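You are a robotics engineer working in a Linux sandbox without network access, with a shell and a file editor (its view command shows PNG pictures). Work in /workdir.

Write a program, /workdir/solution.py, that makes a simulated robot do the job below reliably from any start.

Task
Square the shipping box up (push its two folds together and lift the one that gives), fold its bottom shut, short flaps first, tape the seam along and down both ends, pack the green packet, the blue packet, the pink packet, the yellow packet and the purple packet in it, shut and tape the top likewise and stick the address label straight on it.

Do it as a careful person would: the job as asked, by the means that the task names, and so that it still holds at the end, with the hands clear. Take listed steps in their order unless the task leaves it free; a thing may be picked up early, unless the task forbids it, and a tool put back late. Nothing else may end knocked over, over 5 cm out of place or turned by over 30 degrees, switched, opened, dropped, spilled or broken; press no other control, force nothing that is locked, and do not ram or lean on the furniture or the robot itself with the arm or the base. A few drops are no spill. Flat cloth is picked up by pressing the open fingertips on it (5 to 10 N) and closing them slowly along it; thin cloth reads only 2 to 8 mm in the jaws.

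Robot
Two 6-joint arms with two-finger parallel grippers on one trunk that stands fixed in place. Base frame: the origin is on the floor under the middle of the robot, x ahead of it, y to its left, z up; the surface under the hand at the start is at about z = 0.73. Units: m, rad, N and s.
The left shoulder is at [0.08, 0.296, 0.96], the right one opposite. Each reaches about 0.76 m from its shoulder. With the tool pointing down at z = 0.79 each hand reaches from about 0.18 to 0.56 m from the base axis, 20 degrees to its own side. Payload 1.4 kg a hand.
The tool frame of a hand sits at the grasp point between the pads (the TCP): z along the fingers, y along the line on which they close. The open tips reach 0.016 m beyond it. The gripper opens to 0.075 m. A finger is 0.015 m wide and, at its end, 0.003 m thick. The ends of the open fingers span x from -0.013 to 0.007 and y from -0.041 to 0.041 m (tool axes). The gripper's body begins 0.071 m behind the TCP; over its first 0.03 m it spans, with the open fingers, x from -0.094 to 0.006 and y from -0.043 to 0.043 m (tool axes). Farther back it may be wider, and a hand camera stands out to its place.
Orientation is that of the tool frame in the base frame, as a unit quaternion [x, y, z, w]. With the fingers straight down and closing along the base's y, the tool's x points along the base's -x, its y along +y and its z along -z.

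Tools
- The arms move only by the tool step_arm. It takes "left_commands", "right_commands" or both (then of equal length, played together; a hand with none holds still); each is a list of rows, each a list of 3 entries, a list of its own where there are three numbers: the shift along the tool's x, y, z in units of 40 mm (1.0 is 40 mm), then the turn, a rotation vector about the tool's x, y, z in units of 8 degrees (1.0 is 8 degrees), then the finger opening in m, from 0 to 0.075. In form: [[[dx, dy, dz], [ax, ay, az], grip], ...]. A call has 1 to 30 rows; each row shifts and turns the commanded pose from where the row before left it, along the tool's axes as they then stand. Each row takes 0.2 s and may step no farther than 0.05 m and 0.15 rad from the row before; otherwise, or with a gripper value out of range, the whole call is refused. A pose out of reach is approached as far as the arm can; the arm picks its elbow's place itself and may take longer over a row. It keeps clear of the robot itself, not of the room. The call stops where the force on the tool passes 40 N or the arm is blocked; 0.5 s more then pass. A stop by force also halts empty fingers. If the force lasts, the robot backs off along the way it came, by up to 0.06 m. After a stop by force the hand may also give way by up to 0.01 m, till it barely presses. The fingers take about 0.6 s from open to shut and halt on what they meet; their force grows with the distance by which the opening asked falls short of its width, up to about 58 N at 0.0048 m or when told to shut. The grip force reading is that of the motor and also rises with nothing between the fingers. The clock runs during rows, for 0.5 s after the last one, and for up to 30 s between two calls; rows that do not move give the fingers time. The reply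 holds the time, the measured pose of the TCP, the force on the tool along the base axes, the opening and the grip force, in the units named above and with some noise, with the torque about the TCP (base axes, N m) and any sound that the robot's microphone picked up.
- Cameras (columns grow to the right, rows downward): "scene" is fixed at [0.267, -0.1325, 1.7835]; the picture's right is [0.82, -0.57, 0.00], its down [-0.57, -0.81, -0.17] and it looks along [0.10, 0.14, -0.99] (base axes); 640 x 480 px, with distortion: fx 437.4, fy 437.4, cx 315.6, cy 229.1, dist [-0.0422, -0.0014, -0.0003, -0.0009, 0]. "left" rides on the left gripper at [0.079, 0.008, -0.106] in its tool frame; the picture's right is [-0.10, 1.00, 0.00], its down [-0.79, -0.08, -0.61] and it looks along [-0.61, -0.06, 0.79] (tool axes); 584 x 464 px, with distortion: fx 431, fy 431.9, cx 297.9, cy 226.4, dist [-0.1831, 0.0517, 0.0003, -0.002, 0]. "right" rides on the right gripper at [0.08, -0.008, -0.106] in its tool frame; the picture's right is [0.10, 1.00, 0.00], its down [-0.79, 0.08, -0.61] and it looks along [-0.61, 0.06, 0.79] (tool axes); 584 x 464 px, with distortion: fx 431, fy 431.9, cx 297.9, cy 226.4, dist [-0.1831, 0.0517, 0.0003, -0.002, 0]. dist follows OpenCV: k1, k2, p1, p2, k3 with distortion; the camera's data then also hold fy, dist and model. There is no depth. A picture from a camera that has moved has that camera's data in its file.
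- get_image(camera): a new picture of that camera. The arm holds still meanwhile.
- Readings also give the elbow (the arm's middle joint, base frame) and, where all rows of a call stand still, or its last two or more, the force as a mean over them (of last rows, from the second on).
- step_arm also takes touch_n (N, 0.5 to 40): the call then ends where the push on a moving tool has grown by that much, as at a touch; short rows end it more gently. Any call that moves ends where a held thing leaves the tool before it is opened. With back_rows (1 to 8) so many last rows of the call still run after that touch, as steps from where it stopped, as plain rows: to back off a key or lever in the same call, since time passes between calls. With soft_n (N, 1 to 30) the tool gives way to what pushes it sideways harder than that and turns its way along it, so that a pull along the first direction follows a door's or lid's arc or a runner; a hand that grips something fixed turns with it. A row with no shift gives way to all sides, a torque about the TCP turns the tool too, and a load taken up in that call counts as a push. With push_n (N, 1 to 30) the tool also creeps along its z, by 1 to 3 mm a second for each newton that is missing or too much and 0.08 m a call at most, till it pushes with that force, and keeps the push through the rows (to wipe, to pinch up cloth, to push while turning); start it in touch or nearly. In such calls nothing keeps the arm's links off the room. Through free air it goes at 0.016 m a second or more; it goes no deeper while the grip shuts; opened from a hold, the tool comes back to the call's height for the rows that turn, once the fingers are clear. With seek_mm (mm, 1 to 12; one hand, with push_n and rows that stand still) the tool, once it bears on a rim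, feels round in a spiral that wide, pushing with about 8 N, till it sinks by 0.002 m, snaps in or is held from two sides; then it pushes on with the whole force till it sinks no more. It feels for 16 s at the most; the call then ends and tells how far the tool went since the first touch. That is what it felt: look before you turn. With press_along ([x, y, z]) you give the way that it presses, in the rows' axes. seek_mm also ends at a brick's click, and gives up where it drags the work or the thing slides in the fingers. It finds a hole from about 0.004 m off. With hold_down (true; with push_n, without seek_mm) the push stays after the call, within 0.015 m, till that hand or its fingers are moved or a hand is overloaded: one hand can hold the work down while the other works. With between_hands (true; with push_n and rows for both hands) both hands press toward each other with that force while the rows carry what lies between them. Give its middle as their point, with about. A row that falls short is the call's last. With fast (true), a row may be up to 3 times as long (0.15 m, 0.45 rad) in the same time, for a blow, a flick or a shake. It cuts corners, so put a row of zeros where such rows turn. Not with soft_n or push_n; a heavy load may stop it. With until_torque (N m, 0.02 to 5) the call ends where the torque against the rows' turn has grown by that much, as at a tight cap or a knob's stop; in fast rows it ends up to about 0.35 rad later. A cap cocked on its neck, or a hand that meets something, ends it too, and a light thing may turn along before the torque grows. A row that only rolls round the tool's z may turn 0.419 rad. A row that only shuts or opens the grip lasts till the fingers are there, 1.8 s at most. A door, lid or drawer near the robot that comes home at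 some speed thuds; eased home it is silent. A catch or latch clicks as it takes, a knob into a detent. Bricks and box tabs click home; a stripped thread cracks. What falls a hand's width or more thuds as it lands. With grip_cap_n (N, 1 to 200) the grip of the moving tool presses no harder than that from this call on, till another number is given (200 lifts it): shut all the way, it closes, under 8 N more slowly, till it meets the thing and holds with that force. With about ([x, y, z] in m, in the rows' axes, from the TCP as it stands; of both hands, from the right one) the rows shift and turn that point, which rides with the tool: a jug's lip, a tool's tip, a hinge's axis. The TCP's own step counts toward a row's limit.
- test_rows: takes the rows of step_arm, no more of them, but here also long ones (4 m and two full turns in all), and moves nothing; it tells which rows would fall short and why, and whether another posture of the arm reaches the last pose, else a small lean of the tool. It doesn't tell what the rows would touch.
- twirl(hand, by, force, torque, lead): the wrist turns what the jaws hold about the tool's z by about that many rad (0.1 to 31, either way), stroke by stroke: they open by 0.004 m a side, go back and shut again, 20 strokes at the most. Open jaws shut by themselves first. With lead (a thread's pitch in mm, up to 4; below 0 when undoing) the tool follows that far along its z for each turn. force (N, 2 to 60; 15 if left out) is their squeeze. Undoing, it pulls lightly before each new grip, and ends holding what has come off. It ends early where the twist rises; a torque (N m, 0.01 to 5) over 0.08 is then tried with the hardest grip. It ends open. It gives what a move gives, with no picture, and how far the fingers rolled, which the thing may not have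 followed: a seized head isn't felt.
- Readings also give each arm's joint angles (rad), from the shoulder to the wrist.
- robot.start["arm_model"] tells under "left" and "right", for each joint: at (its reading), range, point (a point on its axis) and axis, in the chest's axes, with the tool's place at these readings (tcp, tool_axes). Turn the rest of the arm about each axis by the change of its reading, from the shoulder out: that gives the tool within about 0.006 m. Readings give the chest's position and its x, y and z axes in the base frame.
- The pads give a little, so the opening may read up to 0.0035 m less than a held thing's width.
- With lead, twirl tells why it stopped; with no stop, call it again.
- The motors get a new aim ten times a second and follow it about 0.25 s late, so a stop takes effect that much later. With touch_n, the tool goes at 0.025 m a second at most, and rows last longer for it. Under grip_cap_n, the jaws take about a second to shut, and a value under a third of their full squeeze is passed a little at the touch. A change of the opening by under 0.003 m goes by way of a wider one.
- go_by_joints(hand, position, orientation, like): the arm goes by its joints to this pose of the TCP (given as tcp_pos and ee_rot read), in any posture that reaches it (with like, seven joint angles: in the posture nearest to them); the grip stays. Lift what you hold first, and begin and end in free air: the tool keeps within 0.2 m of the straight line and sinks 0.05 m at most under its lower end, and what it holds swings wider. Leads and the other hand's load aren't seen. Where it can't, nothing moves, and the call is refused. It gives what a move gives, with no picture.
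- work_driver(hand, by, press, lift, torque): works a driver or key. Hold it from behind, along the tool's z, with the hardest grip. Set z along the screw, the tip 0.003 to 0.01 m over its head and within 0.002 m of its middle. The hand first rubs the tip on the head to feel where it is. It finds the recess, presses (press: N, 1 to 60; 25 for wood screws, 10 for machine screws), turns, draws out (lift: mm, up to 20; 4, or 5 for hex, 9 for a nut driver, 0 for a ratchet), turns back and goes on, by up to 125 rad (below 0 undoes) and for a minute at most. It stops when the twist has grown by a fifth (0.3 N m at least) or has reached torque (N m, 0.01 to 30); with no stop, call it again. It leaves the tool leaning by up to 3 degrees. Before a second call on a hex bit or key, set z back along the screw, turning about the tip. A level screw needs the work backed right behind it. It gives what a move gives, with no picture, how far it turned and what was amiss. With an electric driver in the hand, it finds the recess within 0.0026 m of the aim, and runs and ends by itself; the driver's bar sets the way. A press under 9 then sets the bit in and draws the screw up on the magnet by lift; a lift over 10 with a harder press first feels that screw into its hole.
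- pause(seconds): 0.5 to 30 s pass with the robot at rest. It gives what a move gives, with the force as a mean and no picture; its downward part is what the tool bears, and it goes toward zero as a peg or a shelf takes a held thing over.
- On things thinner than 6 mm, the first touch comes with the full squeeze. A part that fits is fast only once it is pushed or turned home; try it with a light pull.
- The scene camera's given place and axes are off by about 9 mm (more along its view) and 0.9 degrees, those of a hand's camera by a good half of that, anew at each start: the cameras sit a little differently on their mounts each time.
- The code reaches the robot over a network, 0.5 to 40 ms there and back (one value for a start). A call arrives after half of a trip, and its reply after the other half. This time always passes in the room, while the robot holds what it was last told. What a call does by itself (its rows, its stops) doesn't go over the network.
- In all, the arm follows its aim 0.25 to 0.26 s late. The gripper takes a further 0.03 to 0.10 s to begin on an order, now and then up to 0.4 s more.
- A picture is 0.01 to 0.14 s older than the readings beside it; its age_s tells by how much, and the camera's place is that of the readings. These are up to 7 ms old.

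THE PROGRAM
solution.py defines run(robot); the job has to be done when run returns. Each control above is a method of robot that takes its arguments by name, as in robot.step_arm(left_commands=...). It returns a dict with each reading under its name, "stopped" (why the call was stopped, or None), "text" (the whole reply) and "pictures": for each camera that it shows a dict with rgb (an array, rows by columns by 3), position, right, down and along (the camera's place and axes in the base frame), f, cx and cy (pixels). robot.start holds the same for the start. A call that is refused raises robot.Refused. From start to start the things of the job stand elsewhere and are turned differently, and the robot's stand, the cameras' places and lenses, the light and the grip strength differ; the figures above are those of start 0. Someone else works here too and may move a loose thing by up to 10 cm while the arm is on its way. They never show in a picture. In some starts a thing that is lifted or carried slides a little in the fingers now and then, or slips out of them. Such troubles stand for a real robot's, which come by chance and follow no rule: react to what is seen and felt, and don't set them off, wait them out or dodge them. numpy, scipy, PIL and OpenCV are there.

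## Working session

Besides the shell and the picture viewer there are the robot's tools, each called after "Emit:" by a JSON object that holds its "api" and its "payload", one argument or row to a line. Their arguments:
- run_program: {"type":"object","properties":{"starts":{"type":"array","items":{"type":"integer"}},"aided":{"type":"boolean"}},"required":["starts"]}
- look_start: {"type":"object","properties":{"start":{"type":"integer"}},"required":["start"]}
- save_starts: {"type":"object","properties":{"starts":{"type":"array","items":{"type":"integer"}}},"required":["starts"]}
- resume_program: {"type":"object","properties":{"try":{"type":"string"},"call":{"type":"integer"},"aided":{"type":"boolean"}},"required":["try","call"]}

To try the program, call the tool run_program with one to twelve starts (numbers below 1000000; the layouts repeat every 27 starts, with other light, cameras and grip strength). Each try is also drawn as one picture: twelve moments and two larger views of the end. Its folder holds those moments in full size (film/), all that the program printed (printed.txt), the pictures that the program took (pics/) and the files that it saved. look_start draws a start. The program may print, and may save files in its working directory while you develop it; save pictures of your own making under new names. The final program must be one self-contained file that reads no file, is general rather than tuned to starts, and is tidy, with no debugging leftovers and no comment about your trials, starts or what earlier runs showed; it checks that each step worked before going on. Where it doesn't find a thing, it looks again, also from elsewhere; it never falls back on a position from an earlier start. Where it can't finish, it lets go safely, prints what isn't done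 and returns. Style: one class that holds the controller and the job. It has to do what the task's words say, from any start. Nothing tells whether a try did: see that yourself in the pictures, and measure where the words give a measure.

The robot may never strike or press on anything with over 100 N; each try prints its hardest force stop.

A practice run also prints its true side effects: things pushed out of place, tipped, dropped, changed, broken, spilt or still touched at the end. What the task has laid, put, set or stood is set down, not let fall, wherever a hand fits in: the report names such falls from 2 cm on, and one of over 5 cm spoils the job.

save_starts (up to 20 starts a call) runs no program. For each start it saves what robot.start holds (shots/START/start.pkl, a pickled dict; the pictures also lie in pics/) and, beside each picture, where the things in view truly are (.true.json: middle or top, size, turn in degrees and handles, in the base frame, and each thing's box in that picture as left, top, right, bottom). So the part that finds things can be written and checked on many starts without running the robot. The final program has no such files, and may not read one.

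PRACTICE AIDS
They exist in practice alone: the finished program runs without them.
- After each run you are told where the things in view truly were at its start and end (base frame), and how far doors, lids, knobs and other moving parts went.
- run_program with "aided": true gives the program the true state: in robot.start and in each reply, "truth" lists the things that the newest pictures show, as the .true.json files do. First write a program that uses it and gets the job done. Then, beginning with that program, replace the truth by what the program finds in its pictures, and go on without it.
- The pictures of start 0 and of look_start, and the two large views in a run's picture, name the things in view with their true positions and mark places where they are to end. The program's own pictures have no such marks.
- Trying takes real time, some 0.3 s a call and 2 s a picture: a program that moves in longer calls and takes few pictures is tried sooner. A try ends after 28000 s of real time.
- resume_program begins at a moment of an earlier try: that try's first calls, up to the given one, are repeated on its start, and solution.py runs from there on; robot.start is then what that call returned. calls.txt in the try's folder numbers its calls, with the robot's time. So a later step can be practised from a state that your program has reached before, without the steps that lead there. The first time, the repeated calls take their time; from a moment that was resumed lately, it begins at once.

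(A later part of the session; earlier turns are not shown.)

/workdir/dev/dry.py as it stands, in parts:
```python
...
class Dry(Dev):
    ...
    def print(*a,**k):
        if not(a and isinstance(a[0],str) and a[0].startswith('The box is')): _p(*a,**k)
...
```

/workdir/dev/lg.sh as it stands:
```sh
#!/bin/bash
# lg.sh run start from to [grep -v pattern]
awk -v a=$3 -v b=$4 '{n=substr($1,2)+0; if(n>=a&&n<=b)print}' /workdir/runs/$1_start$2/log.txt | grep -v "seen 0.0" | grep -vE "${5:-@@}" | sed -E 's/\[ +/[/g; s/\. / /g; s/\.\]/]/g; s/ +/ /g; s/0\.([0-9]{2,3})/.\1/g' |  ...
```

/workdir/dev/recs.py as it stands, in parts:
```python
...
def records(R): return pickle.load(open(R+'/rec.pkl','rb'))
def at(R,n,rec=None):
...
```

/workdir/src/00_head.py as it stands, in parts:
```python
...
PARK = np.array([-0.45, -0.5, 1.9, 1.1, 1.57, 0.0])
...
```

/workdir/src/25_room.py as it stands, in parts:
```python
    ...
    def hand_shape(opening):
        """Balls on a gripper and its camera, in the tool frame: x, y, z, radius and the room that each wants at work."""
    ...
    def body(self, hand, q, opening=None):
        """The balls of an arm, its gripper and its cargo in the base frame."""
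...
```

```bash
cd /workdir; for s in 0 3 5 17 22; do echo == $s; grep -A1 -E '^#[0-9]+   (set_down|fetch)' runs/056_start$s/log.txt | grep ' T ' | sed -E 's/box \[.*skew [0-9]+( -?[0-9]+){4}//; s/ +/ /g; s/\. / /g; s/\.\]/]/g' | awk '{k=substr($0,index($0," T")); if(k!=p)print; p=k}' | cut -c1-190 | tail -22; done
```

```text
== 0
#235 T green in hand [0 2 5] yaw 78 tilt 22 gr[ 3 11 72] -0/22
#236 T green in hand [-0 3 5] yaw 78 tilt 22 gr[ 0 9 27] -0/22
#237 T gr[ 5 9 15] -0/3
#238 T gr[ 5 9 15] 1/3
#239 T gr[ 5 52 15] -1/3
#252 T blue in hand [-0 1 7] yaw -90 tilt 35 gr[ 4 52 15] 1/3 bl[ 4 -23 79] 14/35
#253 T blue in hand [-3 1 6] yaw -90 tilt 35 gr[ 4 53 15] 1/3 bl[ -3 -43 38] 14/35
#254 T gr[ 4 53 15] 1/3 bl[ 10 -49 14] 12/3
#255 T gr[ 4 52 15] 1/3 bl[ 10 -50 14] 12/3
#256 T gr[ 4 60 15] -0/3 bl[ 6 -59 14] -0/3
#269 T pink in hand [ 3 -2 5] yaw 68 tilt 33 gr[ 4 60 15] -0/3 bl[ 6 -59 14] -0/3 pi[-1 4 74] -8/33
#270 T pink in hand [ 3 -2 5] yaw 68 tilt 32 gr[ 4 60 15] -0/3 bl[ 6 -59 14] -0/3 pi[-3 5 27] -8/32
#271 T gr[ 3 60 15] 1/3 bl[ 6 -59 14] 1/3 pi[-12 2 11] -3/3
#293 T yellow in hand [-4 1 5] yaw -13 tilt 5 gr[ 4 60 15] -0/3 bl[ 5 -59 14] -0/3 pi[-12 2 11] -4/3 ye[ -3 28 106] 90/5
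#294 T yellow in hand [-4 2 7] yaw -14 tilt 5 gr[ 4 60 15] -0/3 bl[ 5 -59 14] -0/3 pi[-12 2 11] -4/3 ye[-1 39 67] 89/5
#295 T gr[ 4 60 15] -0/3 bl[ 5 -59 14] -0/3 pi[-12 2 11] -4/3 ye[-1 39 44] 89/3
#308 T purple in hand [-7 -1 13] yaw -10 tilt 31 gr[ 4 59 15] -0/3 bl[ 5 -59 14] -0/3 pi[-12 2 11] -4/3 ye[-1 39 44] 89/3 pu[ 1 -18 94] -87/31
#309 T purple in hand [-9 -1 11] yaw -13 tilt 6 gr[ 4 60 15] -0/3 bl[ 5 -59 14] -0/3 pi[-12 2 11] -4/3 ye[ 1 34 47] 89/19 pu[ 4 -37 64] 90/6
#310 T gr[ 4 60 15] -0/3 bl[ 5 -59 14] -0/3 pi[-12 2 11] -4/3 ye[-1 36 45] 90/10 pu[ -0 -41 52] -89/19
#311 T gr[ 4 60 15] -0/3 bl[ 5 -59 14] -0/3 pi[-12 2 11] -4/3 ye[-1 36 45] 90/10 pu[ -1 -41 52] -89/19
== 3
#267 T green in hand [ 1 1 10] yaw 84 tilt 6 gr[-2 11 69] 5/6
#268 T green in hand [ 1 0 12] yaw 84 tilt 5 gr[ 1 15 21] 5/5
#269 T gr[ 1 15 16] 5/0
#271 T gr[ 2 45 16] 0/0
#272 T gr[ 3 48 16] 1/0
#284 T blue in hand [ 1 -1 10] yaw -101 tilt 19 gr[ 3 48 16] 1/0 bl[ -2 -28 76] -0/19
#285 T blue in hand [ 2 1 10] yaw -102 tilt 19 gr[ 3 48 16] 1/0 bl[ -3 -43 32] -1/19
#286 T gr[ 3 48 16] 1/0 bl[ -3 -49 15] -1/0
#288 T gr[ 3 60 16] -0/0 bl[ -5 -59 16] -0/1
#289 T gr[ 3 60 16] -0/0 bl[ -5 -59 14] -0/3
#301 T pink in hand [8 1 7] yaw -99 tilt 39 gr[ 3 60 16] 0/0 bl[ -5 -59 14] 0/3 pi[ 7 4 75] 2/39
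#302 T pink in hand [8 0 7] yaw -99 tilt 39 gr[ 3 60 16] 0/0 bl[ -5 -59 14] 0/3 pi[ 9 7 29] 2/39
#303 T gr[ 2 60 16] -1/0 bl[ -5 -59 14] -1/3 pi[20 0 11] -4/4
#343 T yellow in hand [-4 2 7] yaw -7 tilt 44 gr[ 2 60 16] -1/0 bl[ -5 -59 14] -1/3 pi[20 0 11] -4/4 ye[ 5 35 104] -86/44
#344 T yellow in hand [-4 4 7] yaw -7 tilt 44 gr[ 2 60 16] -1/0 bl[ -5 -59 14] -1/3 pi[20 0 11] -4/4 ye[ 3 43 68] -86/44
#345 T gr[ 2 60 16] -1/0 bl[ -5 -59 14] -1/3 pi[20 0 11] -4/4 ye[ 2 48 46] 89/0
#359 T purple in hand [ 0 2 14] yaw -6 tilt 45 gr[ 2 60 16] -1/0 bl[ -5 -59 14] -1/3 pi[20 0 11] -4/4 ye[ 2 48 46] 89/0 pu[-11 -34 88] -85/45
#360 T purple in hand [ 1 2 13] yaw -6 tilt 40 gr[ 2 60 16] -1/0 bl[ -5 -59 14] -1/3 pi[20 0 11] -4/4 ye[ 2 48 46] 89/0 pu[ -6 -39 58] -85/40
#361 T gr[ 2 60 16] -1/0 bl[ -4 -58 14] -1/3 pi[20 0 11] -4/4 ye[ 2 48 46] 89/0 pu[ -7 -47 41] 89/3
#362 T gr[ 2 60 16] -1/0 bl[ -4 -58 14] -1/3 pi[20 0 11] -4/4 ye[ 2 48 46] 89/0 pu[ -7 -47 41] -90/3
== 5
#248 T green in hand [ 6 1 14] yaw -99 tilt 5 gr[ 1 20 28] 3/5
#249 T gr[ 1 19 16] 4/0
#251 T gr[ 2 54 16] -2/0
#264 T blue in hand [ 4 1 12] yaw -102 tilt 25 gr[ 2 54 16] -2/0 bl[ 3 -28 75] 0/25
#265 T blue in hand [ 3 0 12] yaw -102 tilt 25 gr[ 2 54 16] -2/0 bl[ -3 -38 29] 0/25
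#266 T gr[ 2 54 16] -2/0 bl[ -3 -46 15] 0/0
#268 T gr[ 2 60 16] 0/0 bl[ -3 -60 15] 1/0
#269 T gr[ 2 60 16] 0/0 bl[ -4 -59 15] 1/0
#281 T pink in hand [-7 -1 11] yaw 77 tilt 5 gr[ 2 60 16] 0/0 bl[ -4 -59 15] 1/0 pi[ 5 6 70] -1/5
#282 T pink in hand [-8 -1 12] yaw 77 tilt 6 gr[ 2 60 16] 0/0 bl[ -4 -59 15] 1/0 pi[ 3 6 24] -1/6
#283 T gr[ 2 60 16] 0/0 bl[ -3 -59 15] 1/0 pi[ 3 2 10] -1/3
#284 T gr[ 2 60 16] 1/0 bl[ -4 -59 15] 1/0 pi[ 3 1 10] -1/3
#296 T yellow in hand [ 3 2 20] yaw -16 tilt 28 gr[ 2 60 16] 1/0 bl[ -4 -59 15] 1/0 pi[ 2 1 10] -1/3 ye[ 6 39 92] 86/28
#297 T yellow in hand [ 1 2 20] yaw -16 tilt 27 gr[ 2 60 16] 1/0 bl[ -4 -59 15] 1/0 pi[ 2 1 10] -1/3 ye[-3 45 55] 86/27
#298 T gr[ 2 60 16] 1/0 bl[ -4 -59 15] 1/0 pi[ 2 1 10] -1/3 ye[-6 48 46] -90/0
#299 T gr[ 2 60 16] 1/0 bl[ -4 -59 15] 1/0 pi[ 2 1 10] -1/3 ye[-5 48 46] -89/0
#314 T purple in hand [-4 0 18] yaw 64 tilt 7 gr[ 2 60 16] 1/0 bl[ -4 -59 15] 1/0 pi[ 3 1 10] -1/3 ye[-5 48 46] -89/0
#315 T purple in hand [-4 -0 18] yaw 63 tilt 5 gr[ 2 60 16] 1/0 bl[ -4 -59 15] 1/0 pi[ 2 1 10] -1/3 ye[-5 48 46] -89/0
#316 T gr[ 2 60 16] 1/0 bl[ -4 -59 15] 1/0 pi[ 2 1 10] -1/3 ye[-5 48 46] -89/0
#336 T purple in hand [-2 -1 12] yaw 154 tilt 49 gr[ 3 60 16] 2/0 bl[ -3 -59 15] 2/0 pi[ 3 2 10] -0/3 ye[-5 47 46] -88/0 pu[-14 -29 96] 77/49
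#337 T purple in hand [-1 -1 11] yaw 154 tilt 49 gr[ 3 60 16] 2/0 bl[ -3 -59 15] 2/0 pi[ 3 2 10] -0/3 ye[-5 47 46] -88/0 pu[ -3 -40 59] 77/49
#338 T gr[ 3 60 16] 2/0 bl[ -3 -59 15] 2/0 pi[ 3 4 10] 2/3 ye[-5 47 46] -88/0 pu[ -2 -46 42] -87/0
== 17
#212 T green in hand [-1 0 10] yaw -102 tilt 27 gr[-14 2 75] 0/27
#213 T green in hand [-0 1 10] yaw -102 tilt 26 gr[-9 12 33] 0/26
#214 T gr[-6 12 15] -1/3
#216 T gr[-5 52 15] 1/3
#217 T gr[-4 52 15] 1/3
#247 T blue in hand [10 -1 8] yaw -121 tilt 47 gr[-4 52 15] 1/3 bl[-18 -34 83] -19/47
#248 T blue in hand [10 1 7] yaw -120 tilt 47 gr[-4 53 15] 1/3 bl[-19 -35 42] -18/47
#249 T gr[-4 52 15] 1/3 bl[-46 -44 15] -10/0
#251 T gr[-3 60 15] -0/3 bl[-47 -49 15] -17/1
#252 T gr[-3 60 15] -0/3 bl[-47 -48 15] -17/0
#264 T pink in hand [2 1 9] yaw -98 tilt 45 gr[-2 60 15] -1/3 bl[-48 -47 15] -18/0 pi[-2 9 67] 3/45
#265 T pink in hand [3 1 8] yaw -98 tilt 43 gr[-2 60 15] -1/3 bl[-48 -47 15] -18/0 pi[ 0 6 30] 3/43
#266 T gr[-4 60 15] -1/3 bl[-48 -47 15] -18/0 pi[11 1 11] -4/4
#267 T gr[-3 60 15] -1/3 bl[-47 -47 15] -18/0 pi[12 1 11] -4/4
== 22
#208 T green in hand [ 3 -0 13] yaw -105 tilt 50 gr[ 9 14 72] -4/50
#209 T green in hand [10 -0 16] yaw -101 tilt 25 gr[12 11 28] 0/25
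#210 T gr[17 11 15] -1/3
#212 T gr[18 45 15] -10/3
#213 T gr[18 47 15] -9/3
#243 T blue in hand [-1 -0 10] yaw -103 tilt 18 gr[18 47 15] -8/3 bl[ 2 -29 76] -1/18
#244 T blue in hand [-1 0 10] yaw -102 tilt 18 gr[18 47 15] -8/3 bl[ 0 -41 32] -0/18
#245 T gr[18 47 15] -8/3 bl[ -0 -44 15] 1/0
#247 T gr[19 61 15] 2/4 bl[ 4 -59 16] 2/1
#248 T gr[19 61 15] 2/4 bl[ 4 -59 15] 2/0
```

```bash
cd /workdir; dev/lg.sh 056 17 268 330 'see (pink|purple|label|gun|box)|T box.*[0-9]$|travel' | head -60
```

```text
#269 STEP 8 packing the yellow packet t=660 cpu=179
#270 APPROACH drag yellow left .94 [.01 -0 -104.63 -27.96 47.47 28.91]
#274 see yellow 2 .01 SURE merit 2.38 seen .73 off [2 -1 0] err [2 -0 0] -0
#275 drag 680.2 |l [.661 -.05 .769] e[-2 -2 0] 0.7d F[1 -0 -4] g0.0/44 
#276 drag 682.1 |l [.613 -.001 .75 ] e[38 -29 -46] 7.3d F[-24 20 23] g0.0/0 stopped in row 7 (left hand): the force on the tool passed its limit at 40 N (the readings are from after the stop); the commanded pos
#276 SETBACK stopped in row 7 (left hand): the force on the tool passed its limit at 40 N (the readings are from after the stop); the commanded pose is now the measured one heed_stop < send < move < drag < fetc
#276 RECOVER True False
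#277 recover 683.8 |l [.614 -.002 .753] e[2 -1 3] 0.4d F[-0 0 0] g20.1/0 |r [.259 -.398 1.069] e[-0 -0 -0] 0.1d F[0 0 -0] g68.4/0 
#278 back_off 685.1 |l [.595 .008 .774] e[-6 3 -9] 1.9d F[-0 0 2] g20.1/0 
#283 see yellow 1 .01 no merit 1.16 seen 1.00 off [-11 29 0] err [11 -3 -9] -0
#283 see yellow 1 0.5 no merit 1.15 seen 1.00 off [-11 29 0] err [11 -3 -9] 0
#284 see yellow 1 .01 no merit 1.16 seen 1.00 off [-11 29 0] err [11 -3 -9] -0
#284 see yellow 1 0.5 no merit 1.15 seen 1.00 off [-11 29 0] err [11 -3 -9] 0
#285 see yellow 1 .01 no merit 1.16 seen 1.00 off [-11 29 0] err [11 -3 -9] -0
#285 see yellow 1 0.5 no merit 1.15 seen 1.00 off [-11 29 0] err [11 -3 -9] 0
#289 see yellow 2 .01 no merit .89 seen 1.00 off [-22 33 0] err [1 1 -9] -0
#289 see yellow 2 0.5 no merit 1.23 seen 1.00 off [-17 25 0] err [5 -7 -9] 2
#294 see yellow 2 .01 SURE merit 1.52 seen .85 off [-20 45 0] err [2 12 -9] 0
#294 APPROACH grasp yellow right .81 [43.22 -1.49 -.96]
#298 see yellow 2 .01 no merit 1.42 seen .68 off [35 -9 0] err [38 4 -9] -4
#298 see yellow 2 0.5 SURE merit 1.79 seen .66 off [42 -4 0] err [44 8 -9] -4
#298 SETBACK not where it was: yellow confirm < approach < approach < grasp < fetch < pack
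#298 RECOVER True False
#299 recover 726.4 |l [.25 .398 1.066] e[-1 -0 -0] 0.1d F[0 -0 -0] g27.7/0 |r [.64 -.014 .805] e[2 2 2] 0.8d F[-0 -0 0] g75.1/0 
#300 back_off 727.7 |r [.621 -.02 .83 ] e[-2 0 -4] 0.4d F[-1 -0 1] g75.1/0 
#303 see yellow 1 .01 no merit 1.03 seen 1.00 off [-33 -11 0] err [11 -3 -9] -0
#303 see yellow 1 0.5 no merit 1.15 seen 1.00 off [-33 -11 0] err [11 -3 -9] 0
#304 see yellow 1 .01 no merit 1.03 seen 1.00 off [-33 -11 0] err [11 -3 -9] -0
#304 see yellow 1 0.5 no merit 1.15 seen 1.00 off [-33 -11 0] err [11 -3 -9] 0
#305 see yellow 1 .01 no merit 1.03 seen 1.00 off [-33 -11 0] err [11 -3 -9] -0
#305 see yellow 1 0.5 no merit 1.15 seen 1.00 off [-33 -11 0] err [11 -3 -9] 0
#309 see yellow 2 .01 no merit 1.05 seen 1.00 off [-32 -14 0] err [12 -6 -9] -5
#309 see yellow 2 0.5 no merit 1.15 seen 1.00 off [-33 -11 0] err [11 -3 -9] 0
#314 see yellow 2 .01 no merit 1.13 seen .83 off [-33 -13 0] err [11 -5 -9] -7
#314 see yellow 2 0.5 no merit 1.40 seen .78 off [-42 4 0] err [2 13 -9] -1
#319 see yellow 2 .01 SURE merit 2.24 seen .59 off [-38 -17 0] err [7 -9 -9] 1
#320 APPROACH grasp yellow right .77 [4.42 -18 -1.57]
#324 see yellow 2 .01 no merit 1.20 seen .81 off [22 14 0] err [29 5 -9] -1
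#324 see yellow 2 0.5 no merit 1.56 seen .80 off [20 14 0] err [27 5 -9] -1
#324 SETBACK not where it was: yellow confirm < approach < approach < grasp < fetch < pack
#324 RECOVER True False
#325 recover 784.7 |l [.247 .396 1.066] e[-2 -1 -1] 0.3d F[-0 0 -0] g36.0/0 |r [.639 -.034 .803] e[-1 0 -1] 0.4d F[0 0 -0] g74.8/0 
#326 back_off 786.1 |r [.624 -.037 .832] e[-2 0 -4] 0.4d F[-1 -0 1] g74.8/0 
#329 see yellow 1 .01 no merit 1.42 seen 1.00 off [-4 21 0] err [2 12 -9] 0
#329 see yellow 1 0.5 no merit 1.16 seen 1.00 off [4 6 0] err [11 -3 -9] 0
#330 see yellow 1 .01 no merit 1.42 seen 1.00 off [-4 21 0] err [2 12 -9] 0
#330 see yellow 1 0.5 no merit 1.17 seen 1.00 off [5 6 0] err [11 -3 -9] 0
```

```bash
cd /workdir; dev/lg.sh 056 13 318 372 'see (pink|purple|label|gun|box|blue|yellow)|T box.*[0-9]$' | head -48
```

```text
#320 see green 2 .01 SURE merit 1.99 seen 1.00 off [-0 1 0] err [-1 1 0] 0
#321 grasp 770.2 |l [.609 .356 .763] e[1 -2 0] 0.2d F[1 0 -1] g71.5/0 
#322 grasp 772.4 |l [.608 .356 .757] e[0 -2 -6] 0.6d F[1 0 0] g52.0/21 
#323 grasp 773.5 |l [.606 .357 .797] e[-3 -0 -11] 1.5d F[1 -0 3] g52.0/20 
#324 travel 777.3 |l [.321 .098 .978] e[-2 1 -7] 1.4d F[-1 -0 3] g52.0/20 
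#325 set_down 779.8 |l [.329 .092 .814] e[-2 -0 -5] 0.8d F[0 0 1] g52.0/20 
#326 set_down 781.5 |l [.33 .092 .786] e[-2 1 15] 0.6d F[3 -0 -9] g40.7/0 stopped in row 6 (left hand): the held thing left the tool; the commanded pose is now the measured one stopped in row 6 (left hand): the
#326 SETBACK stopped in row 6 (left hand): the held thing left the tool; the commanded pose is now the measured one heed_stop < send < move < set_down < fetch < pack
#326 RECOVER True False
#327 recover 783.2 |l [.329 .092 .786] e[-1 -0 0] 0.1d F[0 0 -0] g0.0/32 |r [.245 -.398 1.062] e[-0 -0 -0] 0.1d F[-0 -0 0] g20.1/0 
#328 back_off 784.5 |l [.331 .093 .826] e[2 -1 3] 0.2d F[0 -0 -1] g0.0/33 
#329 travel 785.3 |l [.332 .092 .827] e[2 -1 4] 0.3d F[0 -0 -1] g0.0/33 
#330 travel 786.0 |r [.245 -.398 1.062] e[0 0 0] 0.0d F[0 0 0] g20.1/0 
#331 travel 786.8 |r [.25 -.403 1.062] e[1 -1 -1] 0.5d F[-0 0 1] g20.1/0 
#332 travel 793.3 |l [.605 .358 .81 ] e[-3 1 2] 0.2d F[-0 0 -1] g0.0/32 
#333 set_down 794.1 |l [.605 .36 .81 ] e[-3 2 2] 0.3d F[-0 -0 -0] g0.0/32 
#333 SETBACK in recover a packet has slipped out of the fingers
#333 RECOVER True False
#334 recover 795.6 |l [.603 .359 .806] e[-2 -0 -4] 0.4d F[-0 -0 1] g20.1/0 |r [.252 -.405 1.063] e[2 -1 -0] 0.3d F[-0 0 1] g28.1/0 
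#335 back_off 797.0 |l [.601 .36 .84 ] e[-2 -0 -7] 0.3d F[-2 -0 1] g20.1/0 
#336 travel 800.8 |l [.267 .395 1.074] e[-0 -0 1] 0.3d F[1 0 -1] g20.1/0 
#337 travel 801.5 |r [.249 -.402 1.066] e[0 -0 2] 0.6d F[1 -0 -1] g28.1/0 
#338 see green 1 .01 no merit -.54 seen .96 off [0 -30 0] err [275 237 -7] 9
#339 see green 1 .01 no merit -.54 seen .96 off [0 -30 0] err [275 237 -7] 9
#340 see green 1 .01 no merit -.54 seen .96 off [0 -30 0] err [275 237 -7] 9
#342 travel 811.8 |l [.52 .394 .897] e[1 0 2] 0.3d F[0 0 1] g20.1/0 
#344 see green 2 .01 no merit -.54 seen .61 off [-9 42 0] err [266 309 -7] 9
#346 travel 818.5 |l [.266 .393 1.073] e[-1 -2 -0] 0.1d F[-0 0 -0] g20.1/0 
#347 travel 824.5 |r [.596 .206 .883] e[1 -1 -2] 0.2d F[-1 -0 0] g28.1/0 
#349 see green 2 .01 no merit -.52 seen .33 off [-30 -15 0] err [245 252 -7] 9
#351 travel 833.9 |r [.249 -.401 1.062] e[0 1 -2] 0.3d F[-1 0 1] g28.1/0 
#352 travel 837.0 |l [.544 .404 .897] e[0 0 2] 0.3d F[0 0 1] g20.1/0 
#354 see green 2 .01 no merit -.54 seen .40 off [-6 -33 0] err [269 234 -7] 9
#356 travel 843.8 |l [.267 .393 1.072] e[0 -1 -0] 0.2d F[-0 0 -0] g20.1/0 
#357 travel 848.8 |r [.496 .197 .881] e[2 3 0] 0.8d F[-0 -0 0] g28.1/0 
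#361 travel 857.1 |r [.25 -.402 1.065] e[1 -0 1] 0.3d F[-0 -0 -0] g28.1/0 
#362 travel 860.5 |l [.439 .481 .899] e[2 2 4] 0.7d F[0 0 0] g20.1/0 
#366 travel 867.0 |l [.266 .395 1.072] e[-1 1 -0] 0.4d F[-0 -0 -0] g20.1/0 
#366 see green 1 .01 no merit -.54 seen .96 off [0 -30 0] err [275 237 -7] 9
#366 SETBACK the green packet isn't in sight take_stock < take_stock < pack
#366 RECOVER True False
#367 recover 870.6 |l [.264 .395 1.072] e[-2 -0 -0] 0.2d F[0 0 -0] g28.2/0 |r [.25 -.402 1.064] e[0 0 -0] 0.1d F[-0 0 0] g35.8/0 
#368 travel 871.4 |l [.267 .395 1.07 ] e[-0 -0 -2] 0.6d F[-1 -0 1] g28.2/0 
#369 travel 872.1 |r [.25 -.401 1.064] e[1 0 1] 0.3d F[-0 -0 -0] g35.8/0 
#370 see green 1 .01 no merit -.54 seen .96 off [0 -30 0] err [275 237 -7] 9
#371 see green 1 .01 no merit -.54 seen .96 off [0 -30 0] err [275 237 -7] 9
#372 see green 1 .01 no merit -.54 seen .96 off [0 -30 0] err [275 237 -7] 9
```

```bash
cd /workdir; dev/lg.sh 056 13 108 182 'see |travel' | grep -vE 'T box' | cut -c1-200 | head -50
```

```text
#108 slide_flat 175.5 |l [.371 .363 .755] e[-4 0 2] 0.4d F[1 -0 -7] g0.2/40 |r [.34 .117 .759] e[-4 -2 6] 0.3d F[1 2 -7] g0.0/40 
#109 slide_flat 179.5 |l [.35 .432 .785] e[1 0 1] 0.5d F[-0 -0 1] g0.2/40 |r [.35 .186 .782] e[-1 -1 -1] 0.4d F[-0 -0 1] g0.0/41 
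#113 APPROACH open_box box left 1.50 right .80 
#117 pop_open 201.9 |l [.383 .488 .745] e[-3 1 -0] 0.1d F[0 -1 -3] g0.2/40 |r [.377 .035 .745] e[-12 -5 1] 2.0d F[2 2 -5] g0.0/41 
#118 pop_open 204.2 |l [.383 .479 .746] e[-2 1 1] 0.7d F[0 -6 -2] g0.2/40 |r [.387 .052 .754] e[-1 3 3] 0.6d F[0 5 -1] g0.0/41 
#119 pop_open 205.6 |l [.386 .477 .773] e[1 -1 -2] 0.6d F[0 -6 1] g0.2/40 |r [.386 .052 .773] e[-3 3 -4] 0.3d F[-1 4 3] g0.0/40 
#120 pop_open 207.2 |l [.389 .483 .774] e[3 5 -1] 1.5d F[0 -12 2] g0.2/40 |r [.384 .046 .769] e[-4 -3 -7] 1.8d F[-1 10 4] g0.0/41 stopped in row 3 (right hand): the arm was blocked; the commanded pose
#120 SETBACK stopped in row 3 (right hand): the arm was blocked; the commanded pose is now the measured one heed_stop < send < move < move_both < pop_open < open_box < square < stand_on_top
#120 RECOVER True False
#121 recover 209.0 |l [.388 .479 .776] e[-1 -4 2] 1.4d F[0 1 -1] g19.9/0 |r [.387 .05 .772] e[2 4 3] 1.3d F[-0 -1 -0] g20.1/0 
#122 back_off 210.3 |l [.384 .488 .81 ] e[-2 -4 1] 2.0d F[0 1 -1] g19.9/0 
#123 back_off 211.7 |r [.376 .041 .804] e[-0 4 1] 1.6d F[-0 -2 -0] g20.1/0 
#128 APPROACH open_box box left 1.50 right .79 
#132 pop_open 235.7 |l [.386 .49 .745] e[-1 1 -1] 0.3d F[0 -0 -3] g0.0/43 |r [.374 .035 .745] e[-9 -6 1] 2.0d F[2 3 -6] g0.0/43 
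#133 pop_open 238.1 |l [.386 .479 .745] e[-1 -0 1] 0.3d F[0 -5 -1] g0.0/43 |r [.384 .052 .754] e[1 2 4] 0.4d F[1 6 -1] g0.0/43 
#134 pop_open 239.4 |l [.387 .477 .773] e[0 -2 -1] 0.5d F[-0 -6 1] g0.0/43 |r [.383 .051 .776] e[-0 1 -1] 0.1d F[-0 6 1] g0.0/43 
#135 pop_open 241.1 |l [.39 .483 .772] e[3 4 -3] 1.7d F[-0 -12 3] g0.0/43 |r [.381 .046 .771] e[-2 -4 -5] 1.7d F[-0 12 2] g0.0/43 stopped in row 3 (right hand): the arm was blocked; the commanded pose
#135 SETBACK stopped in row 3 (right hand): the arm was blocked; the commanded pose is now the measured one heed_stop < send < move < move_both < pop_open < open_box < square < stand_on_top
#135 RECOVER True False
#136 recover 242.8 |l [.389 .48 .774] e[-2 -3 2] 1.3d F[0 0 -1] g20.1/0 |r [.385 .048 .774] e[3 2 2] 1.1d F[-1 -1 -0] g19.8/0 
#137 back_off 244.2 |l [.384 .488 .809] e[-3 -5 2] 2.1d F[0 1 -1] g20.1/0 
#138 back_off 245.5 |r [.374 .041 .808] e[1 4 3] 1.8d F[-0 -2 -0] g19.8/0 
#143 APPROACH slide_flat box left 1.00 [-.03 -.04 15 0 0 ] right 1.00 [-.03 -.28 15 20 0 ]
#147 slide_flat 268.3 |l [.351 .427 .762] e[-3 -2 -1] 0.3d F[0 -0 -1] g0.0/43 |r [.35 .185 .763] e[-4 1 1] 0.5d F[0 -0 -1] g0.0/43 
#148 slide_flat 269.4 |l [.35 .426 .754] e[-5 -3 1] 0.7d F[1 0 -6] g0.0/43 |r [.349 .184 .759] e[-4 0 6] 0.5d F[1 1 -6] g0.0/43 
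#149 slide_flat 272.0 |l [.348 .414 .785] e[1 1 1] 0.5d F[0 -0 0] g0.0/43 |r [.34 .168 .781] e[-1 -0 -2] 0.4d F[-0 -1 1] g0.0/43 
#153 APPROACH slide_flat box left 1.00 [-.03 -.04 15 0 0 ] right 1.00 [-.03 -.28 15 20 0 ]
#157 slide_flat 294.3 |l [.345 .414 .761] e[-4 -2 -2] 0.3d F[-0 -0 -0] g0.0/43 |r [.341 .17 .762] e[-4 -1 1] 0.5d F[0 0 -1] g0.0/43 
#158 slide_flat 295.5 |l [.344 .413 .755] e[-5 -3 1] 0.7d F[1 0 -7] g0.0/43 |r [.34 .169 .759] e[-5 -1 6] 0.5d F[1 1 -6] g0.0/43 
#159 slide_flat 298.9 |l [.369 .367 .785] e[1 2 0] 0.8d F[0 -1 1] g0.0/43 |r [.338 .122 .783] e[2 -1 -1] 0.7d F[-0 -0 1] g0.0/43 
#163 APPROACH open_box box left 1.50 right .77 
#167 pop_open 324.4 |l [.409 .424 .744] e[-1 -1 -1] 0.2d F[-0 -0 -2] g0.0/43 |r [.341 -.026 .745] e[-8 -7 0] 1.6d F[3 6 -10] g0.0/43 
#168 pop_open 326.8 |l [.408 .415 .746] e[-1 -0 2] 0.5d F[-1 -5 -1] g0.0/43 |r [.349 -.008 .75 ] e[-1 2 0] 0.3d F[1 5 -0] g0.0/43 
#169 pop_open 328.1 |l [.411 .413 .773] e[2 -2 -1] 0.5d F[-1 -6 1] g0.0/43 |r [.352 -.009 .776] e[2 1 -1] 0.5d F[-0 5 3] g0.0/43 
#170 pop_open 329.5 |l [.412 .412 .777] e[3 -3 3] 0.6d F[-2 -11 0] g0.0/43 |r [.352 -.007 .778] e[3 3 2] 0.8d F[0 10 2] g0.0/42 
#171 pop_open 335.1 |l [.408 .406 .799] e[2 14 -6] 4.2d F[-1 -13 3] g0.0/44 |r [.342 -.028 .799] e[-7 -21 -17] 5.9d F[1 13 3] g0.0/43 stopped in row 22 (right hand): the arm was blocked; the commanded
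#171 SETBACK stopped in row 22 (right hand): the arm was blocked; the commanded pose is now the measured one heed_stop < send < move < move_both < pop_open < open_box < square < stand_on_top
#171 RECOVER True False
#172 recover 336.8 |l [.405 .402 .801] e[-3 -4 2] 1.3d F[0 0 -1] g20.0/0 |r [.344 -.025 .801] e[1 3 2] 0.8d F[-0 -1 -0] g20.1/0 
#173 back_off 338.1 |l [.402 .412 .836] e[-4 -4 3] 2.0d F[1 1 -1] g20.0/0 
#174 back_off 339.5 |r [.337 -.03 .837] e[3 5 4] 1.9d F[-0 -1 -1] g20.1/0 
#179 APPROACH open_box box left 1.50 right 1.03 
```

```bash
cd /workdir; dev/lg.sh 056 20 126 182 'see (pink|purple|label|gun|green|blue|yellow)|travel' | cut -c1-230 | head -84
```

```text
#126 steer 296.5 |r [.275 .124 1.033] e[-2 1 -3] 0.5d F[-0 -1 1] g39.8/0 
#126 T box [.373 .085 .866] d[2 2 -0] rot[0 0 1] skew 90 91 89 -0 0
#127 see box 1 .01 SURE merit 2.31 seen .91 off [2 2 0] err [-0 -0 0] rot[-0 -0 -0] skew 90/90
#127 see box 1 .01 no merit .80 seen .86 off [-30 -29 0] err [-26 20 0] rot[0 -0 64] skew 90/90
#127 see box 1 .01 SURE merit 2.02 seen .97 off [-2 -24 0] err [-0 -0 0] rot[-0 -0 -0] skew 90/90
#127 T box [.373 .085 .866] d[0 0 -0] rot[0 0 0] skew 90 91 89 -0 0
#127 APPROACH fold_long box right .80 [.08 54 43.39 63.52 22.12] left .79 [64.97 33.33 44.87 38.3 19.06 -42.33 4.32 2.36]
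#130 see box 1 .01 SURE merit 2.29 seen .90 off [1 -1 0] err [0 -1 0] rot[0 -0 1] skew 90/90
#131 fold_long 316.6 |l [.409 .173 .971] e[-3 4 -7] 1.8d F[4 -6 -1] g0.0/38 |r [.462 .086 .971] e[2 -4 -4] 0.5d F[-5 6 -3] g0.3/40 
#131 T box [.375 .087 .866] d[2 2 -0] rot[-0 -0 1] skew 90 91 89 51 47
#131 bend left 47
#131 bend right 45
#132 fold_long 318.9 |l [.431 .157 .932] e[2 1 3] 1.3d F[-0 -1 -6] g0.0/39 |r [.44 .112 .933] e[-7 4 3] 1.0d F[0 -0 -7] g0.3/40 
#132 T box [.375 .087 .866] d[2 2 -0] rot[-0 -0 1] skew 90 91 90 90 90
#132 bend left 85
#132 bend right 86
#133 fold_long 322.1 |r [.414 .108 .932] e[-5 -0 2] 0.9d F[0 -0 -12] g55.5/0 
#133 T box [.375 .087 .866] d[2 2 -0] rot[0 -0 0] skew 90 91 90 90 90
#134 back_off 324.0 |l [.429 .174 .958] e[-1 1 0] 0.2d F[0 -0 -0] g0.0/39 
#134 T box [.375 .087 .866] d[2 2 -0] rot[0 -0 0] skew 90 91 90 90 90
#138 see box 2 .01 no merit 1.28 seen .53 off [-22 6 0] err [-24 4 0] rot[-0 0 -4] skew 90/90
#138 see box 2 .15 no merit 1.52 seen .63 off [-52 51 0] err [-54 50 0] rot[-0 0 -27] skew 90/90
#138 SETBACK the box isn't in sight aim_tape < aim_tape < seal
#138 RECOVER True True
#139 recover 334.6 |l [.223 .172 1.075] e[-2 1 0] 0.5d F[3 -0 -1] g20.3/0 
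#139 T box [.375 .087 .866] d[2 2 -0] rot[0 -0 0] skew 90 91 90 90 90
#140 back_off 335.9 |l [.208 .173 1.105] e[-1 -1 0] 0.4d F[1 0 -1] g20.3/0 
#140 T box [.375 .087 .866] d[2 2 -0] rot[0 -0 0] skew 90 91 90 90 90
#145 see box 2 .01 SURE merit 2.16 seen .44 off [2 -0 0] err [0 -2 0] rot[-0 0 -0] skew 90/90
#145 VEER 8 room 1.50
#145 APPROACH take_gun gun left 1.50 
#151 take_gun 361.7 |l [.435 .626 .755] e[-2 -0 0] 0.4d F[0 -1 -1] g49.8/0 
#151 T box [.375 .087 .866] d[-0 2 -0] rot[0 -0 0] skew 90 91 90 90 90
#152 take_gun 363.6 |l [.435 .626 .755] e[-2 -0 -0] 0.3d F[0 -1 -1] g21.7/52 
#152 T box [.375 .087 .866] d[-0 2 -0] rot[0 -0 0] skew 90 90 90 90 90
#153 take_gun 365.6 |l [.434 .628 .814] e[-2 2 -1] 0.4d F[0 -0 0] g21.7/52 
#153 T box [.375 .087 .866] d[-0 2 -0] rot[0 -0 0] skew 90 90 90 90 90 gun slip [4 -2 1]
#155 GUNPIC lifted
#155 T box [.375 .087 .866] d[-0 2 -0] rot[0 -0 0] skew 90 90 90 90 90 gun slip [4 -2 1]
#160 T box [.375 .087 .866] d[-0 2 -0] rot[0 -0 0] skew 90 90 90 90 90 gun slip [-2 -3 4]
#161 tape_seam 388.7 |l [.228 -.024 1.064] e[-1 2 2] 0.7d F[4 -7 -2] g21.7/52 
#161 T box [.375 .087 .866] d[-0 2 -0] rot[0 -0 0] skew 90 90 90 90 90 gun slip [-3 -5 2] roller [-148 0 -52]
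#162 tape_seam 390.6 |l [.241 -.016 1.07 ] e[1 1 8] 1.5d F[5 3 -1] g21.7/52 heard: rip
#162 T box [.375 .087 .866] d[-0 2 -0] rot[0 -0 0] skew 90 90 90 90 90 gun slip [-2 -1 4] roller [-134 -4 -47]
#163 tape_seam 392.6 |l [.24 -.016 1.106] e[0 2 6] 1.2d F[5 5 -1] g21.7/52 heard: rip
#163 T box [.375 .087 .866] d[-0 2 -0] rot[0 -0 0] skew 90 90 90 90 90 gun slip [-3 -1 4] roller [-134 -3 -10]
#164 tape_seam 395.3 |l [.262 -0 1.136] e[-0 1 5] 1.4d F[0 -0 -1] g21.7/52 
#164 T box [.375 .087 .866] d[-0 2 -0] rot[0 -0 0] skew 90 90 90 90 90 gun slip [-2 -3 4] roller [-108 -4 20]
#165 tape_seam 397.0 |l [.262 .001 1.127] e[-1 3 -1] 1.1d F[1 -2 -6] g21.7/52 heard: rip
#165 T box [.375 .087 .866] d[-0 2 -0] rot[0 -0 0] skew 90 90 90 90 90 gun slip [-2 -3 3] roller [-104 3 12]
#166 tape_seam 398.4 |l [.284 .016 1.128] e[-17 -11 -0] 1.3d F[-5 6 -3] g21.7/52 left hand out of reach, approached as far as the arm can: row 4 (row 4: the arm would meet the other arm; short by .007 m and 0.0
#166 T box [.375 .087 .866] d[-0 2 -0] rot[0 -0 0] skew 90 90 90 90 90 gun slip [-3 -1 3] roller [-83 1 11]
#166 SETBACK a pose is out of reach heed_stop < send < move < roll_tape < tape_seam < seal
#166 RECOVER True True
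#167 recover 399.9 |l [.284 .016 1.128] e[0 0 0] 0.1d F[0 -0 -0] g21.7/52 
#167 T box [.375 .087 .866] d[-0 2 -0] rot[0 -0 0] skew 90 90 90 90 90 gun slip [-3 -1 3]
#168 back_off 401.2 |l [.275 .036 1.129] e[3 2 -18] 3.7d F[-2 2 3] g21.7/52 heard: rip
#168 T box [.375 .087 .866] d[-0 2 -0] rot[0 -0 0] skew 90 90 90 90 90 gun slip [-2 -1 3]
#173 T box [.375 .087 .866] d[-0 2 -0] rot[0 -0 0] skew 90 90 90 90 90 gun slip [5 -2 1]
#174 lay_gun 419.1 |l [.433 .63 .774] e[-2 4 3] 1.0d F[1 -1 -0] g21.7/52 
#174 T box [.375 .087 .866] d[-0 2 -0] rot[0 -0 0] skew 90 90 90 90 90 gun slip [4 -1 2]
#175 lay_gun 420.6 |l [.434 .631 .755] e[-2 4 2] 1.0d F[1 -1 -0] g21.7/52 
#175 T box [.375 .087 .866] d[-0 2 -0] rot[0 -0 0] skew 90 90 90 90 90 gun slip [3 -1 1]
#176 lay_gun 421.6 |l [.435 .629 .755] e[-2 1 0] 0.5d F[1 -0 -1] g21.7/52 
#176 T box [.375 .087 .866] d[-0 2 -0] rot[0 -0 0] skew 90 90 90 90 90
#177 lay_gun 423.1 |l [.435 .63 .755] e[-2 2 0] 0.5d F[1 -0 -1] g49.9/0 
#177 T box [.375 .087 .866] d[-0 2 -0] rot[0 -0 0] skew 90 90 90 90 90
#178 lay_gun 424.6 |l [.437 .628 .821] e[-1 -1 -4] 0.8d F[-0 0 1] g49.9/0 
#178 T box [.375 .087 .866] d[-0 2 -0] rot[0 -0 0] skew 90 90 90 90 90
```

```bash
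cd /workdir; cat dev/recs.py | head -40; grep -h "would meet\|out of reach, appr" runs/05[3-6]*/log.txt | grep -o "row [0-9]*: .*" | cut -c1-150 | sed -E 's/row [0-9]+: //; s/[0-9.]+ (m|rad)/N/g' | cut -c1-60 | sort | uniq -c | sort -rn | head; grep -l "would meet" runs/05[3-6]*/log.txt
```

```text
import sys,glob,pickle,os
os.environ['OMP_NUM_THREADS']=os.environ['OPENBLAS_NUM_THREADS']='1'
exec(compile(''.join(open(f).read() for f in sorted(glob.glob('/workdir/src/*.py')))+open('/workdir/dev/harness.py').read(),'sol','exec'))
DRY=True
class Stub:
    Refused=ValueError
    start=pickle.load(open('/workdir/shots/0/start.pkl','rb'))
def records(R): return pickle.load(open(R+'/rec.pkl','rb'))
def at(R,n,rec=None):
    "a Dev as it stood after call n of a run"
    rec=[r for r in rec or records(R) if r['n']<=n]; cwd=os.getcwd(); os.chdir('/tmp'); d=Dev(Stub()); os.chdir(cwd); d.out=sys.stdout
    S=pickle.load(open(R+'/ck_end.pkl','rb')); S.update(rec[-1]['snap'])
    d.__dict__.update({k:unplain(v) for k,v in S.items() if k not in d.SKIP}); d.state=[x for x in rec if 'left_tcp_pos' in x['reply']][-1]['reply']
    d.cargo={h:np.zeros((0,5)) for h in HANDS}
    if d.holding['left']=='gun': d.hold_gun(*d.gun_hold)
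    for r in rec[-3:]: d.calls=r['n']; d.see(r['reply'])
    return d
def view(R,n,d,rec=None):
    r=[r for r in rec or records(R) if r['n']==n][0]; v=dict(r['view']); v['rgb']=np.ascontiguousarray(cv2.imread('%s/v%04d_%s.png'%(R,n,v['name']))[:,:,::-1]); v['clear']=d.clear_of_robot(v); return v
def show_fit(b,name,view,blocks,hiders,s=2,reach=0.005,pad=25):
    pts,dirs=b.edge_points(blocks); i,sd,off,w=b.find_edges(name,view,pts,dirs,stack(blocks),stack(hiders),reach)
    im=(255*(view['rgb']/255)**0.7).astype('u1'); im[view['clear']==0]//=2; im=cv2.resize(im,None,fx=s,fy=s,interpolation=cv2.INTER_CUBIC)
    for p,q,ww in zip(b.project(view,pts[i]),b.project(view,pts[i]+sd*off[:,None]),w):
        cv2.circle(im,tuple(((p+.5)*s).astype(int)),1,(0,0,255),-1); cv2.circle(im,tuple(((q+.5)*s).astype(int)),2,(255,int(255*ww),0),-1)
    P=b.project(view,pts); P=P[(P>-90).all(1)]
    if len(P):
        lo=np.maximum((P.min(0)-pad)*s,0).astype(int); hi=((P.max(0)+pad)*s).astype(int); im=im[lo[1]:hi[1],lo[0]:hi[0]]
    return im[:,:,::-1]
def sheet(ims,h=300,f='/workdir/v/m.png'):
    ims=[cv2.resize(i,None,fx=h/i.shape[0],fy=h/i.shape[0]) for i in ims if i.size]; cv2.imwrite(f,np.hstack(ims))
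     17 the arm would meet the robot's body; short by N and N)
      5 the arm would meet the other arm; short by N and N) heard: r
      2 the arm would meet the other arm; short by N and N)
runs/056_start20/log.txt
runs/056_start24/log.txt
```

```bash
cd /workdir; cat > /tmp/t2.py <<'E'
exec(open('/workdir/dev/recs.py').read())
def near(A,B):
    D=cdist(A[:,:3],B[:,:3])-A[:,3:4]-B[:,3]; i,k=np.unravel_index(D.argmin(),D.shape); return '%3.0f(%d,%d)'%(D[i,k]*1000,i,k)
for S in (20,0,3,5,10,13,17,22):
    R='/workdir/runs/056_start%d'%S; rec=records(R); N=[int(l.split()[0][1:]) for l in open(R+'/log.txt') if '  tape_seam' in l]
    first=[n for n in N if n-1 not in N]
    for f in first[:2]:
      o=[]
      for n in range(f,f+7):
        if n not in N: break
        d=at(R,n,rec); d.cargo['left']=np.zeros((0,5)); r=[x for x in rec if x['n']==n][0]
        o.append(near(d.body('left',d.aim['left']),d.body('right',d.aim['right']))+'/'+near(d.body('left',d.goal['left']),d.body('right',d.goal['right']))+('!' if 'would meet' in r['reply']['text'] else ''))
      print(S,f,*o[2:])
print(len(d.hand_shape(0.0)),len(d.body('left',PARK)))
E
python3 /tmp/t2.py; grep "would meet" runs/056_start24/log.txt | cut -c1-260 | head -5
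```

```text
20 161  33(3,164)/ 60(5,165)  38(3,164)/ 38(5,165)  38(5,165)/ 39(5,165)  27(5,166)/ 30(5,166)!
20 198  33(3,164)/ 62(5,165)  36(3,164)/ 38(5,165)  38(5,165)/ 39(5,165)  26(5,166)/ 30(5,166)!
0 176  38(1,165)/ 68(5,165)  38(3,164)/ 43(5,165)  39(5,165)/ 44(5,165)  24(5,166)/ 30(5,166) 128(7,164)/121(1,120)
0 357  26(3,164)/ 66(13,165)  26(3,164)/ 39(5,165)  39(5,165)/ 40(5,165)  25(5,166)/ 29(5,166) 112(7,165)/107(1,121)
3 206  57(1,165)/ 85(5,165)  55(3,164)/ 62(5,165)  59(5,165)/ 62(5,165)  42(5,166)/ 48(5,166) 130(3,121)/ 92(1,120)
3 443  25(3,164)/ 67(13,165)  25(3,164)/ 39(5,165)  39(5,165)/ 40(5,165)  25(5,166)/ 28(5,166) 122(7,165)/ 96(1,120)
5 151  43(1,165)/ 64(5,165)  56(3,164)/ 49(5,165)  47(5,165)/ 49(5,165)  39(1,166)/ 42(7,166)
5 186  43(1,165)/ 63(5,165)  55(1,165)/ 48(4,165)  44(5,165)/ 48(4,165)  38(1,166)/ 41(7,166) 126(7,165)/113(1,121)
10 150  40(3,165)/ 54(5,165)  46(0,165)/ 38(5,166)  36(5,165)/ 39(5,166)  30(4,166)/ 33(5,167) 131(3,167)/ 91(1,120)
13 263  58(1,165)/ 83(5,165)  62(1,165)/ 60(5,166)  60(5,165)/ 60(5,166)  43(5,166)/ 45(5,167) 140(1,121)/ 99(1,120)
17 152  49(1,165)/ 78(5,165)  46(3,164)/ 53(5,165)  50(5,165)/ 54(5,165)  36(5,166)/ 41(5,166) 131(7,164)/121(1,120)
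22 149  51(1,165)/ 69(5,165)  58(1,165)/ 50(5,166)  50(5,165)/ 50(5,166)  39(5,166)/ 39(5,167) 134(3,166)/109(1,121)
157 174
#158   back_off 381.1 |l [0.187 0.069 1.027] e[ 16.  -2. -17.] 0.5d F[-48.  37.  10.] g20.0/0  left hand out of reach, approached as far as the arm can: row 2 (row 2: the arm would meet the robot's body; short by 0.003 m and 0.0 rad)
#171   travel 493.1 |l [0.264 0.325 0.926] e[37. 72. 50.] 22.4d F[ 34. -27. -29.] g0.1/43  left hand out of reach, approached as far as the arm can: row 5 (row 5: the arm would meet the robot's body; short by 0.005 m and 0.017 rad)
#173   travel 494.7 |l [0.263 0.323 0.924] e[36. 69. 48.] 21.7d F[ 32. -26. -28.] g0.1/43  left hand out of reach, approached as far as the arm can: row 1 (row 1: the arm would meet the robot's body; short by 0.022 m and 0.087 rad)
#175   travel 496.3 |l [0.263 0.322 0.924] e[36. 68. 48.] 21.7d F[ 32. -26. -26.] g0.1/43  left hand out of reach, approached as far as the arm can: row 1 (row 1: the arm would meet the robot's body; short by 0.034 m and 0.14 rad)
#177   travel 497.9 |l [0.263 0.322 0.924] e[36. 69. 48.] 21.7d F[ 32. -26. -27.] g0.1/43  left hand out of reach, approached as far as the arm can: row 1 (row 1: the arm would meet the robot's body; short by 0.034 m and 0.14 rad)
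```

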